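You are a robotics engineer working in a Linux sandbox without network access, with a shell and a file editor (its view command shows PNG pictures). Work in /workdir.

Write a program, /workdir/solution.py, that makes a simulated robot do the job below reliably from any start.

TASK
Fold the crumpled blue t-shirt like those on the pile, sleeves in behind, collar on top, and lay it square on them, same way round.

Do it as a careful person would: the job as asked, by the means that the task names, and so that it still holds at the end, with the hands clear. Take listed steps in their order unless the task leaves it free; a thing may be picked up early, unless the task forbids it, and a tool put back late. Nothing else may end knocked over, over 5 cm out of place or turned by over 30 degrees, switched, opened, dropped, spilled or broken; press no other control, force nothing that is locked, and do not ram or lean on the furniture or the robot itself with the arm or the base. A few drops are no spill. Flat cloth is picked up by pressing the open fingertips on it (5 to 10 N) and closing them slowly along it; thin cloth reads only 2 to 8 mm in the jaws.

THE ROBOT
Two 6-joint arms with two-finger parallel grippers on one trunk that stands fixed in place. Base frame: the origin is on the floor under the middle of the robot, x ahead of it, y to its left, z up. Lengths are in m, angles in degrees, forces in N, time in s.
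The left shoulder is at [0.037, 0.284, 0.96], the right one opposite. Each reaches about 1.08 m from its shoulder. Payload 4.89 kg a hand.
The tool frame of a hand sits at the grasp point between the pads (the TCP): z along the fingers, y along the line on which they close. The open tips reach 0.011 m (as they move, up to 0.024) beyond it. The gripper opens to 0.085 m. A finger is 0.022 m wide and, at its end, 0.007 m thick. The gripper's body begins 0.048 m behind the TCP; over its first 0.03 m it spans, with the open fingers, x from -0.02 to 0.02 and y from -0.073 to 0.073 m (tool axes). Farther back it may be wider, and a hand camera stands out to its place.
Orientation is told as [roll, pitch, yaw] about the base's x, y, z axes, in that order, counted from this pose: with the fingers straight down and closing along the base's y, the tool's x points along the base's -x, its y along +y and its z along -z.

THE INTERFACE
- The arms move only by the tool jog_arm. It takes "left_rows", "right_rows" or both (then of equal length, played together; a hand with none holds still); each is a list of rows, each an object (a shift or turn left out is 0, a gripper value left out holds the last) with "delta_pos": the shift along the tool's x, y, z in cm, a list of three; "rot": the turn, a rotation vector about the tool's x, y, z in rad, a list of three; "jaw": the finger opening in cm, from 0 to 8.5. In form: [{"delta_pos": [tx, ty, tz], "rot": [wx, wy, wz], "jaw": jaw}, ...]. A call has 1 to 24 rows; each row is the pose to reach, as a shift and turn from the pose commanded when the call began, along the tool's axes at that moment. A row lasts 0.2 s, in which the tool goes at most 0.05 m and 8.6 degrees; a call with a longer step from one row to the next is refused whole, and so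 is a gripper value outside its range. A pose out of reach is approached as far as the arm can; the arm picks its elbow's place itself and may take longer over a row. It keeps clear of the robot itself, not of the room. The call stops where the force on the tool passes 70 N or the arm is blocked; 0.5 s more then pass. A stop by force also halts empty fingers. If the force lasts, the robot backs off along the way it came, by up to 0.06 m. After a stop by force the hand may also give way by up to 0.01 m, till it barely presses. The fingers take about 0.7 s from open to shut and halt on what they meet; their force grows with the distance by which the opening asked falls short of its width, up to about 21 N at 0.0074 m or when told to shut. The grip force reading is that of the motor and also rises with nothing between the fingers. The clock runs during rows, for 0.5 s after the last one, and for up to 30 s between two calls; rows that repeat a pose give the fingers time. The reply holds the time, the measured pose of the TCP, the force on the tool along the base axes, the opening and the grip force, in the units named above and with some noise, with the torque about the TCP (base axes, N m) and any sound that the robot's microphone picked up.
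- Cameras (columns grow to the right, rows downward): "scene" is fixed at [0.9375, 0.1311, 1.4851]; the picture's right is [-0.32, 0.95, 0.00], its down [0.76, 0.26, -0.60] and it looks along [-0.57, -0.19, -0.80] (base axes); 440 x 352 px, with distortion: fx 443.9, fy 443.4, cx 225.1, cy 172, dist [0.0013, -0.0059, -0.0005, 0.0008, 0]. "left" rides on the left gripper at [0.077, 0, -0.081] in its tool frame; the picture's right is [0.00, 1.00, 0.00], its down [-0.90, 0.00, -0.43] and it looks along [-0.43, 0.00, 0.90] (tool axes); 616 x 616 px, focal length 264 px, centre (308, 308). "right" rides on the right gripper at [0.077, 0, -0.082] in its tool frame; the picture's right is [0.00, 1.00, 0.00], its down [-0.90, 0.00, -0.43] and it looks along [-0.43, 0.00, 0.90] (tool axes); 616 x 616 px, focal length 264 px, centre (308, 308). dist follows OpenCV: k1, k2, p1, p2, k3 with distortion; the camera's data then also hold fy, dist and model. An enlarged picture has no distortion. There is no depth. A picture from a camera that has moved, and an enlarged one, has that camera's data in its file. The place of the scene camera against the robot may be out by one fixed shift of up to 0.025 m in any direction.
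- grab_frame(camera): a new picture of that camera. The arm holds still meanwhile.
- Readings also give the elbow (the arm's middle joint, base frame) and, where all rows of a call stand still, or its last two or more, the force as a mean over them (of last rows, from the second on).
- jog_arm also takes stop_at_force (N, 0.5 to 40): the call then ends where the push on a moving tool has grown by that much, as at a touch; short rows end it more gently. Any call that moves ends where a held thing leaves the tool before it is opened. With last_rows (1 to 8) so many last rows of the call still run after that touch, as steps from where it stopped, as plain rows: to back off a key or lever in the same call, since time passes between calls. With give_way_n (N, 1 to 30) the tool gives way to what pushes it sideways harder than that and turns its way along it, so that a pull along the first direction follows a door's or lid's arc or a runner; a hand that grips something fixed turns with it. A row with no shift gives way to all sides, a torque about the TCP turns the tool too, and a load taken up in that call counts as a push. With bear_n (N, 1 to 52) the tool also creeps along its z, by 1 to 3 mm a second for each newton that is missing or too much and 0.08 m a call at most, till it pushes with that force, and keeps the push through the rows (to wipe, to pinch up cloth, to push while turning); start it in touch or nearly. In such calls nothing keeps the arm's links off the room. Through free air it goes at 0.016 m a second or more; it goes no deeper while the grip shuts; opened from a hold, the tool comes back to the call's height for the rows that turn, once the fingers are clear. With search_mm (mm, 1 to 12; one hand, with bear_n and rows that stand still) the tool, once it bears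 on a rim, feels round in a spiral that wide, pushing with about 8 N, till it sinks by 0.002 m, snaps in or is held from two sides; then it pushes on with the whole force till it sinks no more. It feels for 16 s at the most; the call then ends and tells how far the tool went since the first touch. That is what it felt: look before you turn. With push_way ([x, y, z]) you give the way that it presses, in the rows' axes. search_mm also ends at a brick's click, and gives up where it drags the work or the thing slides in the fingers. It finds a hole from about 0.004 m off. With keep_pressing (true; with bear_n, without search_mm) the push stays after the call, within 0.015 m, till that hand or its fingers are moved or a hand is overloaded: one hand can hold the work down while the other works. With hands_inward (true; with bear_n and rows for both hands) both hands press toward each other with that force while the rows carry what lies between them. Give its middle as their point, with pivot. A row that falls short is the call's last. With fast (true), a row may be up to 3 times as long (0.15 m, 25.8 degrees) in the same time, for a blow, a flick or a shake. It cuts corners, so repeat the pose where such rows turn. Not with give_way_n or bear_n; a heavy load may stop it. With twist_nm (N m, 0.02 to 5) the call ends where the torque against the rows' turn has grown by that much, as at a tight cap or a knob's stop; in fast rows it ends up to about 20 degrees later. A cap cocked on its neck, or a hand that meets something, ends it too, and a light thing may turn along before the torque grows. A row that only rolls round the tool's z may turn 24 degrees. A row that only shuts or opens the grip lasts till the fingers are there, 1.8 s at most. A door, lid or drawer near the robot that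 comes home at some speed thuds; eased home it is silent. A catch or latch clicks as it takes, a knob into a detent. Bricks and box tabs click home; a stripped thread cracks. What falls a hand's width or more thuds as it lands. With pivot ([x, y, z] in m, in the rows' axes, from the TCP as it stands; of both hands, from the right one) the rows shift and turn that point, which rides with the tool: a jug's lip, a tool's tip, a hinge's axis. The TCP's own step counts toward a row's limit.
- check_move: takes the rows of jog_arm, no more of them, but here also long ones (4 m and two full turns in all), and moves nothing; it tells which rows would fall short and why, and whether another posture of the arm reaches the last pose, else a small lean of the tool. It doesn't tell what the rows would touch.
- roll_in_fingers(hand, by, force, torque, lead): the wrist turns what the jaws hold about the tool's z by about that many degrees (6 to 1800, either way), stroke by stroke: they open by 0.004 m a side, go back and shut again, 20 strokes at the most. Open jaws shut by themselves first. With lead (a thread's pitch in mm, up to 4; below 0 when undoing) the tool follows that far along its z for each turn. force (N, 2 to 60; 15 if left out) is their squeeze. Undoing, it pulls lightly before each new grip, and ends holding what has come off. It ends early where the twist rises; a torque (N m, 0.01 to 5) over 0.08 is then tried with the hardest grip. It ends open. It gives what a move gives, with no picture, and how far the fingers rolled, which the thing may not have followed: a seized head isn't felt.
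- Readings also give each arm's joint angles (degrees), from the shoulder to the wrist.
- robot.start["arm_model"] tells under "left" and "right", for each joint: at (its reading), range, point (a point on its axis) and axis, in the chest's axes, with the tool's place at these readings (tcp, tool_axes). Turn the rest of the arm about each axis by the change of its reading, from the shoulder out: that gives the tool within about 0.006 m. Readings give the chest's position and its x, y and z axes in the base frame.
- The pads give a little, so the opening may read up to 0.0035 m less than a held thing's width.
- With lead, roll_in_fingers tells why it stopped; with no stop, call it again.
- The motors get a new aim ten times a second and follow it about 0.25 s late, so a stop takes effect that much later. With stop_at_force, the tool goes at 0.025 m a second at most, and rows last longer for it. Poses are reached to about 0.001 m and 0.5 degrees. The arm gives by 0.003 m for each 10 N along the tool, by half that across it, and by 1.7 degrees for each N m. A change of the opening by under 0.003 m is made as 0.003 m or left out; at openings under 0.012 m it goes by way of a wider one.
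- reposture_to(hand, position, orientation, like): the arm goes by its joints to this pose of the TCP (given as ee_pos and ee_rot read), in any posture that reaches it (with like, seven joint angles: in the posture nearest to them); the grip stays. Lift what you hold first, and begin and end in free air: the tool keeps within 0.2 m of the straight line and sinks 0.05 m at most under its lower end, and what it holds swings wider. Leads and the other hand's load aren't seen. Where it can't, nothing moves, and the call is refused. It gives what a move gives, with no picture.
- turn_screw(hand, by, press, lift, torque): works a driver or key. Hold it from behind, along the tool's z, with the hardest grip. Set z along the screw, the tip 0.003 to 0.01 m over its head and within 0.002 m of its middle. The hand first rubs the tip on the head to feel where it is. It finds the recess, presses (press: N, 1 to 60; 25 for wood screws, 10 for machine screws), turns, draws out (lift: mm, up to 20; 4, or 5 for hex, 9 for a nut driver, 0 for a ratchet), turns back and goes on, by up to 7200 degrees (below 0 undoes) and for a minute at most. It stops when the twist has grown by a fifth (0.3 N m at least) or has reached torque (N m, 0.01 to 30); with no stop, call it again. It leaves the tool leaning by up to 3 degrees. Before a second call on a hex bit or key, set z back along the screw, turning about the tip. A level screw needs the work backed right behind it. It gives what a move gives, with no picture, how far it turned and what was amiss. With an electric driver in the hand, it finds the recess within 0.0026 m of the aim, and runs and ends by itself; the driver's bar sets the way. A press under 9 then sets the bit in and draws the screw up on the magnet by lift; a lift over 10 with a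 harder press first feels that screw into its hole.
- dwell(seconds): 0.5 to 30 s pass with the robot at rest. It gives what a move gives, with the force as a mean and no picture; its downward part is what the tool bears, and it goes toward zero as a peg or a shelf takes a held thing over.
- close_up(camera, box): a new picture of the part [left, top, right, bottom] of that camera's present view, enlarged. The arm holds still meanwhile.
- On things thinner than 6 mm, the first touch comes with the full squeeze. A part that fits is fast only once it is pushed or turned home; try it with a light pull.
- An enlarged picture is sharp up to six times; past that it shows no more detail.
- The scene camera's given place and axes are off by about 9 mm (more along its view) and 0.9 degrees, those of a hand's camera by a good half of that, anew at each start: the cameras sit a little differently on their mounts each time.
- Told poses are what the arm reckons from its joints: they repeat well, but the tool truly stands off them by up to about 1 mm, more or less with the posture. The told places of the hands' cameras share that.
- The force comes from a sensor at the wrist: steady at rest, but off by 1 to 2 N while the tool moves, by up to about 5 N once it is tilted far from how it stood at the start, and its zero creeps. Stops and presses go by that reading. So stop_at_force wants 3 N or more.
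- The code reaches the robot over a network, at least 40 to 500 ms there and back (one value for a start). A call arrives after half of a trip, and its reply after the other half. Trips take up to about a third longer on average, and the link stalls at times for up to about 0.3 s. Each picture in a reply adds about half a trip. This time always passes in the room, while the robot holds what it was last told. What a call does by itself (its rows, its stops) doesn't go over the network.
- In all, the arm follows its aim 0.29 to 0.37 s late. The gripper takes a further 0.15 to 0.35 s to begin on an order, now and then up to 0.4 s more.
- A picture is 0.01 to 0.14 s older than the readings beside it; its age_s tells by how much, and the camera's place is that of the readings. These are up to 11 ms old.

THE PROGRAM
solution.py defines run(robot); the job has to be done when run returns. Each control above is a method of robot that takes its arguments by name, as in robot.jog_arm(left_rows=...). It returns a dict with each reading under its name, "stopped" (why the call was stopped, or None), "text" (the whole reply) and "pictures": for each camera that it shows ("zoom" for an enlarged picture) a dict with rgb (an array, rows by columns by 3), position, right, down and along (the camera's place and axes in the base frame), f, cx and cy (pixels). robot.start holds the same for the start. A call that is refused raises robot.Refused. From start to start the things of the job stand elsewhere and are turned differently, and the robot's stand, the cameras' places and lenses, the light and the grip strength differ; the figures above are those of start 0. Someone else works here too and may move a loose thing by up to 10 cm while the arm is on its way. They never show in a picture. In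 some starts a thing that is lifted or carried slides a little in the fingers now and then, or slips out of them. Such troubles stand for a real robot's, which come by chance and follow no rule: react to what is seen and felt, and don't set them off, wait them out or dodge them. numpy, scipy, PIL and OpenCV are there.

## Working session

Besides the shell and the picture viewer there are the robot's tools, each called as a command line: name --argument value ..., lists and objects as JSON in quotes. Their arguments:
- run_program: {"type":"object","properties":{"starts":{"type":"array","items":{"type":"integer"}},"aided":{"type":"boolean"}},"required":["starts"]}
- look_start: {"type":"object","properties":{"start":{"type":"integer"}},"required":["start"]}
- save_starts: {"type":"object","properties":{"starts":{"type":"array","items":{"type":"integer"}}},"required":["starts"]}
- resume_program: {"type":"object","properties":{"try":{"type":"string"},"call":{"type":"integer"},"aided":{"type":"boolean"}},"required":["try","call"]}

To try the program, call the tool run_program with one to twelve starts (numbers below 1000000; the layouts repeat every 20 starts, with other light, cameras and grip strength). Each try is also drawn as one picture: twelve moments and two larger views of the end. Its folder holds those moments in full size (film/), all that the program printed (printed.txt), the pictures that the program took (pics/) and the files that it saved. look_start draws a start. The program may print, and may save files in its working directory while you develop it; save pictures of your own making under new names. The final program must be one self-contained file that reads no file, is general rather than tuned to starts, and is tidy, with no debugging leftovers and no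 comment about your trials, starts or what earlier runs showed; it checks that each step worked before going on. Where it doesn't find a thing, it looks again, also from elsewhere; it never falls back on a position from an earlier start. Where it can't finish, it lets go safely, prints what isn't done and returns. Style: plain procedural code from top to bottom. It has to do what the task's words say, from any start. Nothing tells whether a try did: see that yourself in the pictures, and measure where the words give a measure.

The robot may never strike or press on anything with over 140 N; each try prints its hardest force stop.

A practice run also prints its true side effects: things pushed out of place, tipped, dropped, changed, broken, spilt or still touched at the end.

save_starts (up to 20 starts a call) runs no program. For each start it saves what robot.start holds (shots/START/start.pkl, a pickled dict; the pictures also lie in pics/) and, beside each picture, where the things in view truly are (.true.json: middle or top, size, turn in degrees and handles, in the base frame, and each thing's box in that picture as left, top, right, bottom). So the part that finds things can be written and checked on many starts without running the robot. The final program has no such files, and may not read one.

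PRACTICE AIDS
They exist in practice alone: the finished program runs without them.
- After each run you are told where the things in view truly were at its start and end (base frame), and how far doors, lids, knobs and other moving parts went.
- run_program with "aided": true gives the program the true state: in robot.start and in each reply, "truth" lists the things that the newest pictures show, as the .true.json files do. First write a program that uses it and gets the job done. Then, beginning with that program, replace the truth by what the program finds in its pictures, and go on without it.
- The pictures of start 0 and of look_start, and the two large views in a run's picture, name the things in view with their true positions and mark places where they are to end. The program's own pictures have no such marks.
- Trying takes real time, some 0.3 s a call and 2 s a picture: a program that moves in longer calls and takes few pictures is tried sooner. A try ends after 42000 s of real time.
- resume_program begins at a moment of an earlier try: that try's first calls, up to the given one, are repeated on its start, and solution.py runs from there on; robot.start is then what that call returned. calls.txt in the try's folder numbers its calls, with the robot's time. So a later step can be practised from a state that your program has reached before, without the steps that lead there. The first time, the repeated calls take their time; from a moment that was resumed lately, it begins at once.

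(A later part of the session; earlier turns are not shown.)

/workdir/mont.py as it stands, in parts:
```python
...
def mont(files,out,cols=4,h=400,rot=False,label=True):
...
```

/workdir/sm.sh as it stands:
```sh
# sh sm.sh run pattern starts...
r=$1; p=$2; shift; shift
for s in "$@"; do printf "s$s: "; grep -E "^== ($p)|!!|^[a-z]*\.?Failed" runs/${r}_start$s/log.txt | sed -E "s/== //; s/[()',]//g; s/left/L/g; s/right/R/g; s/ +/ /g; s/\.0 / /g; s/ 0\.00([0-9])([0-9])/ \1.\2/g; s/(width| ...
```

run_program --starts '[36,37,38,39,40,41,42,43,44,45,46,47]' --aided false

```text
start 36: the program ran to its end; ended at 325 s after 128 calls; force stops 0; side effects: none; picture: runs/020_start36/film.png
truly, at the start (base frame, m): blue work t-shirt middle [0.759, -0.07, 0.779], its own corners (two of the hem, then the upper outer ends) [[0.64, -0.013, 0.742], [0.715, -0.046, 0.742], [0.74, -0.136, 0.741], [0.692, 0.059, 0.741]], the middle of its top edge [0.879, -0.091, 0.742], 14% lying open; folded work t-shirt middle [0.694, 0.543, 0.769], turned -89.0 degrees; folded work t-shirt middle [0.687, 0.541, 0.749], turned -92.0 degrees
truly, at the end (base frame, m): blue work t-shirt middle [0.685, 0.538, 0.791], its own corners (two of the hem, then the upper outer ends) [[0.837, 0.655, 0.781], [0.789, 0.532, 0.781], [0.713, 0.506, 0.78], [0.726, 0.518, 0.784]], the middle of its top edge [0.872, 0.534, 0.781], 30% lying open
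The shirt lies folded on the pile.

start 37: the program ran to its end; ended at 373 s after 131 calls; force stops 0; side effects: none; picture: runs/020_start37/film.png
truly, at the start (base frame, m): blue work t-shirt middle [0.759, -0.069, 0.779], its own corners (two of the hem, then the upper outer ends) [[0.64, -0.013, 0.742], [0.715, -0.046, 0.742], [0.74, -0.135, 0.741], [0.692, 0.059, 0.741]], the middle of its top edge [0.879, -0.091, 0.742], 14% lying open
truly, at the end (base frame, m): blue work t-shirt middle [0.676, 0.54, 0.794], its own corners (two of the hem, then the upper outer ends) [[0.809, 0.612, 0.781], [0.786, 0.546, 0.781], [0.72, 0.511, 0.78], [0.726, 0.566, 0.793]], the middle of its top edge [0.857, 0.54, 0.781], 29% lying open
The shirt lies folded on the pile.

start 38: the program ran to its end; ended at 313 s after 121 calls; force stops 0; side effects: none; picture: runs/020_start38/film.png
truly, at the start (base frame, m): blue work t-shirt middle [0.759, -0.069, 0.779], its own corners (two of the hem, then the upper outer ends) [[0.64, -0.013, 0.742], [0.715, -0.046, 0.742], [0.74, -0.135, 0.741], [0.692, 0.059, 0.741]], the middle of its top edge [0.879, -0.091, 0.742], 14% lying open
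truly, at the end (base frame, m): blue work t-shirt middle [0.66, 0.558, 0.793], its own corners (two of the hem, then the upper outer ends) [[0.816, 0.657, 0.781], [0.728, 0.518, 0.795], [0.756, 0.515, 0.801], [0.684, 0.563, 0.8]], the middle of its top edge [0.845, 0.568, 0.781], 30% lying open
The shirt lies folded on the pile.

start 39: the program ran to its end; ended at 368 s after 132 calls; force stops 0; side effects: none; picture: runs/020_start39/film.png
truly, at the start (base frame, m): blue work t-shirt middle [0.759, -0.069, 0.779], its own corners (two of the hem, then the upper outer ends) [[0.64, -0.013, 0.742], [0.715, -0.046, 0.742], [0.74, -0.135, 0.741], [0.692, 0.059, 0.741]], the middle of its top edge [0.879, -0.091, 0.742], 14% lying open; folded work t-shirt middle [0.692, 0.552, 0.769], turned -89.0 degrees; folded work t-shirt middle [0.684, 0.55, 0.749], turned -91.0 degrees
truly, at the end (base frame, m): blue work t-shirt middle [0.678, 0.555, 0.794], its own corners (two of the hem, then the upper outer ends) [[0.816, 0.618, 0.781], [0.779, 0.528, 0.792], [0.729, 0.517, 0.78], [0.733, 0.545, 0.789]], the middle of its top edge [0.859, 0.559, 0.781], 30% lying open
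The shirt lies folded on the pile.

start 40: the program ran to its end; ended at 332 s after 131 calls; force stops 0; side effects: none; picture: runs/020_start40/film.png
truly, at the start (base frame, m): blue work t-shirt middle [0.759, -0.069, 0.779], its own corners (two of the hem, then the upper outer ends) [[0.64, -0.013, 0.742], [0.715, -0.046, 0.742], [0.74, -0.135, 0.741], [0.692, 0.059, 0.741]], the middle of its top edge [0.879, -0.091, 0.742], 14% lying open
truly, at the end (base frame, m): blue work t-shirt middle [0.681, 0.538, 0.791], its own corners (two of the hem, then the upper outer ends) [[0.83, 0.629, 0.781], [0.811, 0.53, 0.78], [0.755, 0.546, 0.786], [0.727, 0.524, 0.78]], the middle of its top edge [0.861, 0.547, 0.781], 30% lying open
The shirt lies folded on the pile.

start 41: the program ran to its end; ended at 376 s after 142 calls; force stops 0; side effects: none; picture: runs/020_start41/film.png
truly, at the start (base frame, m): blue work t-shirt middle [0.759, -0.07, 0.779], its own corners (two of the hem, then the upper outer ends) [[0.64, -0.013, 0.742], [0.715, -0.046, 0.742], [0.74, -0.136, 0.741], [0.692, 0.059, 0.741]], the middle of its top edge [0.879, -0.091, 0.742], 14% lying open
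truly, at the end (base frame, m): blue work t-shirt middle [0.669, 0.597, 0.792], its own corners (two of the hem, then the upper outer ends) [[0.784, 0.716, 0.781], [0.768, 0.63, 0.781], [0.716, 0.619, 0.786], [0.733, 0.591, 0.78]], the middle of its top edge [0.857, 0.621, 0.781], 31% lying open
truly, parts that move: crane pump handle turns from 0 (shut) to 40 (open) degrees: -0 at the start, -0 to -0 on the way, -0 at the end
The shirt lies folded on the pile.

start 42: the program ran to its end; ended at 397 s after 142 calls; force stops 0; side effects: none; picture: runs/020_start42/film.png
truly, at the start (base frame, m): blue work t-shirt middle [0.759, -0.069, 0.779], its own corners (two of the hem, then the upper outer ends) [[0.64, -0.013, 0.742], [0.715, -0.046, 0.742], [0.74, -0.135, 0.741], [0.692, 0.059, 0.741]], the middle of its top edge [0.879, -0.091, 0.742], 14% lying open; folded work t-shirt middle [0.697, 0.588, 0.769], turned -92.0 degrees; folded work t-shirt middle [0.69, 0.585, 0.749], turned -94.0 degrees
truly, at the end (base frame, m): blue work t-shirt middle [0.685, 0.588, 0.794], its own corners (two of the hem, then the upper outer ends) [[0.827, 0.672, 0.781], [0.759, 0.567, 0.795], [0.724, 0.546, 0.802], [0.749, 0.597, 0.789]], the middle of its top edge [0.881, 0.569, 0.781], 30% lying open
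truly, parts that move: crane pump handle turns from 0 (shut) to 40 (open) degrees: -0 at the start, -0 to -0 on the way, -0 at the end
The shirt lies folded on the pile.

start 43: the program ran to its end; ended at 311 s after 123 calls; force stops 0; side effects: none; picture: runs/020_start43/film.png
truly, at the start (base frame, m): blue work t-shirt middle [0.759, -0.069, 0.779], its own corners (two of the hem, then the upper outer ends) [[0.64, -0.013, 0.742], [0.715, -0.046, 0.742], [0.74, -0.135, 0.741], [0.692, 0.059, 0.741]], the middle of its top edge [0.879, -0.091, 0.742], 14% lying open; folded work t-shirt middle [0.694, 0.571, 0.769], turned -88.0 degrees; folded work t-shirt middle [0.686, 0.57, 0.749], turned -90.0 degrees
truly, at the end (base frame, m): blue work t-shirt middle [0.657, 0.565, 0.794], its own corners (two of the hem, then the upper outer ends) [[0.795, 0.651, 0.781], [0.681, 0.506, 0.781], [0.704, 0.529, 0.787], [0.712, 0.589, 0.803]], the middle of its top edge [0.847, 0.546, 0.781], 29% lying open
truly, parts that move: crane pump handle turns from 0 (shut) to 40 (open) degrees: -0 at the start, -0 to -0 on the way, -0 at the end
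The shirt lies folded on the pile.

start 44: the program ran to its end; ended at 505 s after 183 calls; force stops 0; side effects: none; picture: runs/020_start44/film.png
truly, at the start (base frame, m): blue work t-shirt middle [0.759, -0.069, 0.779], its own corners (two of the hem, then the upper outer ends) [[0.64, -0.013, 0.742], [0.715, -0.046, 0.742], [0.74, -0.135, 0.741], [0.692, 0.059, 0.741]], the middle of its top edge [0.879, -0.091, 0.742], 14% lying open
truly, at the end (base frame, m): blue work t-shirt middle [0.685, 0.528, 0.792], its own corners (two of the hem, then the upper outer ends) [[0.792, 0.555, 0.784], [0.78, 0.479, 0.793], [0.727, 0.472, 0.783], [0.73, 0.483, 0.78]], the middle of its top edge [0.887, 0.54, 0.781], 31% lying open
truly, parts that move: crane pump handle turns from 0 (shut) to 40 (open) degrees: -0 at the start, -0 to -0 on the way, -0 at the end
Attempt 1 fell short: the fingers caught no cloth.
The shirt lies folded on the pile.

start 45: the program ran to its end; ended at 390 s after 146 calls; force stops 0; side effects: none; picture: runs/020_start45/film.png
truly, at the start (base frame, m): blue work t-shirt middle [0.759, -0.07, 0.779], its own corners (two of the hem, then the upper outer ends) [[0.64, -0.013, 0.742], [0.715, -0.046, 0.742], [0.74, -0.136, 0.741], [0.692, 0.059, 0.741]], the middle of its top edge [0.879, -0.091, 0.742], 14% lying open
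truly, at the end (base frame, m): blue work t-shirt middle [0.691, 0.603, 0.793], its own corners (two of the hem, then the upper outer ends) [[0.827, 0.716, 0.781], [0.789, 0.618, 0.781], [0.739, 0.6, 0.8], [0.73, 0.611, 0.795]], the middle of its top edge [0.87, 0.642, 0.781], 29% lying open
truly, parts that move: crane pump handle turns from 0 (shut) to 40 (open) degrees: -0 at the start, -0 to -0 on the way, -0 at the end
The shirt lies folded on the pile.

start 46: the program ran to its end; ended at 887 s after 321 calls; force stops 0; side effects: none; picture: runs/020_start46/film.png
truly, at the start (base frame, m): blue work t-shirt middle [0.759, -0.07, 0.779], its own corners (two of the hem, then the upper outer ends) [[0.64, -0.013, 0.742], [0.715, -0.046, 0.742], [0.74, -0.136, 0.741], [0.692, 0.059, 0.741]], the middle of its top edge [0.879, -0.091, 0.742], 14% lying open
truly, at the end (base frame, m): blue work t-shirt middle [0.679, 0.525, 0.79], its own corners (two of the hem, then the upper outer ends) [[0.814, 0.558, 0.781], [0.833, 0.471, 0.78], [0.713, 0.542, 0.785], [0.738, 0.522, 0.78]], the middle of its top edge [0.855, 0.557, 0.781], 30% lying open
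truly, parts that move: crane pump handle turns from 0 (shut) to 40 (open) degrees: -0 at the start, -0 to -0 on the way, -0 at the end
Attempt 1 fell short: the shirt does not lie over the middle of the pile.
The shirt lies folded on the pile.

start 47: the program ran to its end; ended at 292 s after 122 calls; force stops 1, the hardest at 82 N; side effects: none; picture: runs/020_start47/film.png
truly, at the start (base frame, m): blue work t-shirt middle [0.759, -0.07, 0.779], its own corners (two of the hem, then the upper outer ends) [[0.64, -0.013, 0.742], [0.715, -0.046, 0.742], [0.74, -0.136, 0.741], [0.692, 0.059, 0.741]], the middle of its top edge [0.879, -0.091, 0.742], 14% lying open
truly, at the end (base frame, m): blue work t-shirt middle [0.68, 0.555, 0.794], its own corners (two of the hem, then the upper outer ends) [[0.827, 0.664, 0.781], [0.798, 0.554, 0.781], [0.732, 0.552, 0.801], [0.729, 0.545, 0.78]], the middle of its top edge [0.856, 0.544, 0.781], 29% lying open
truly, parts that move: crane pump handle turns from 0 (shut) to 40 (open) degrees: -0 at the start, -0 to -0 on the way, -0 at the end
The shirt lies folded on the pile.
```

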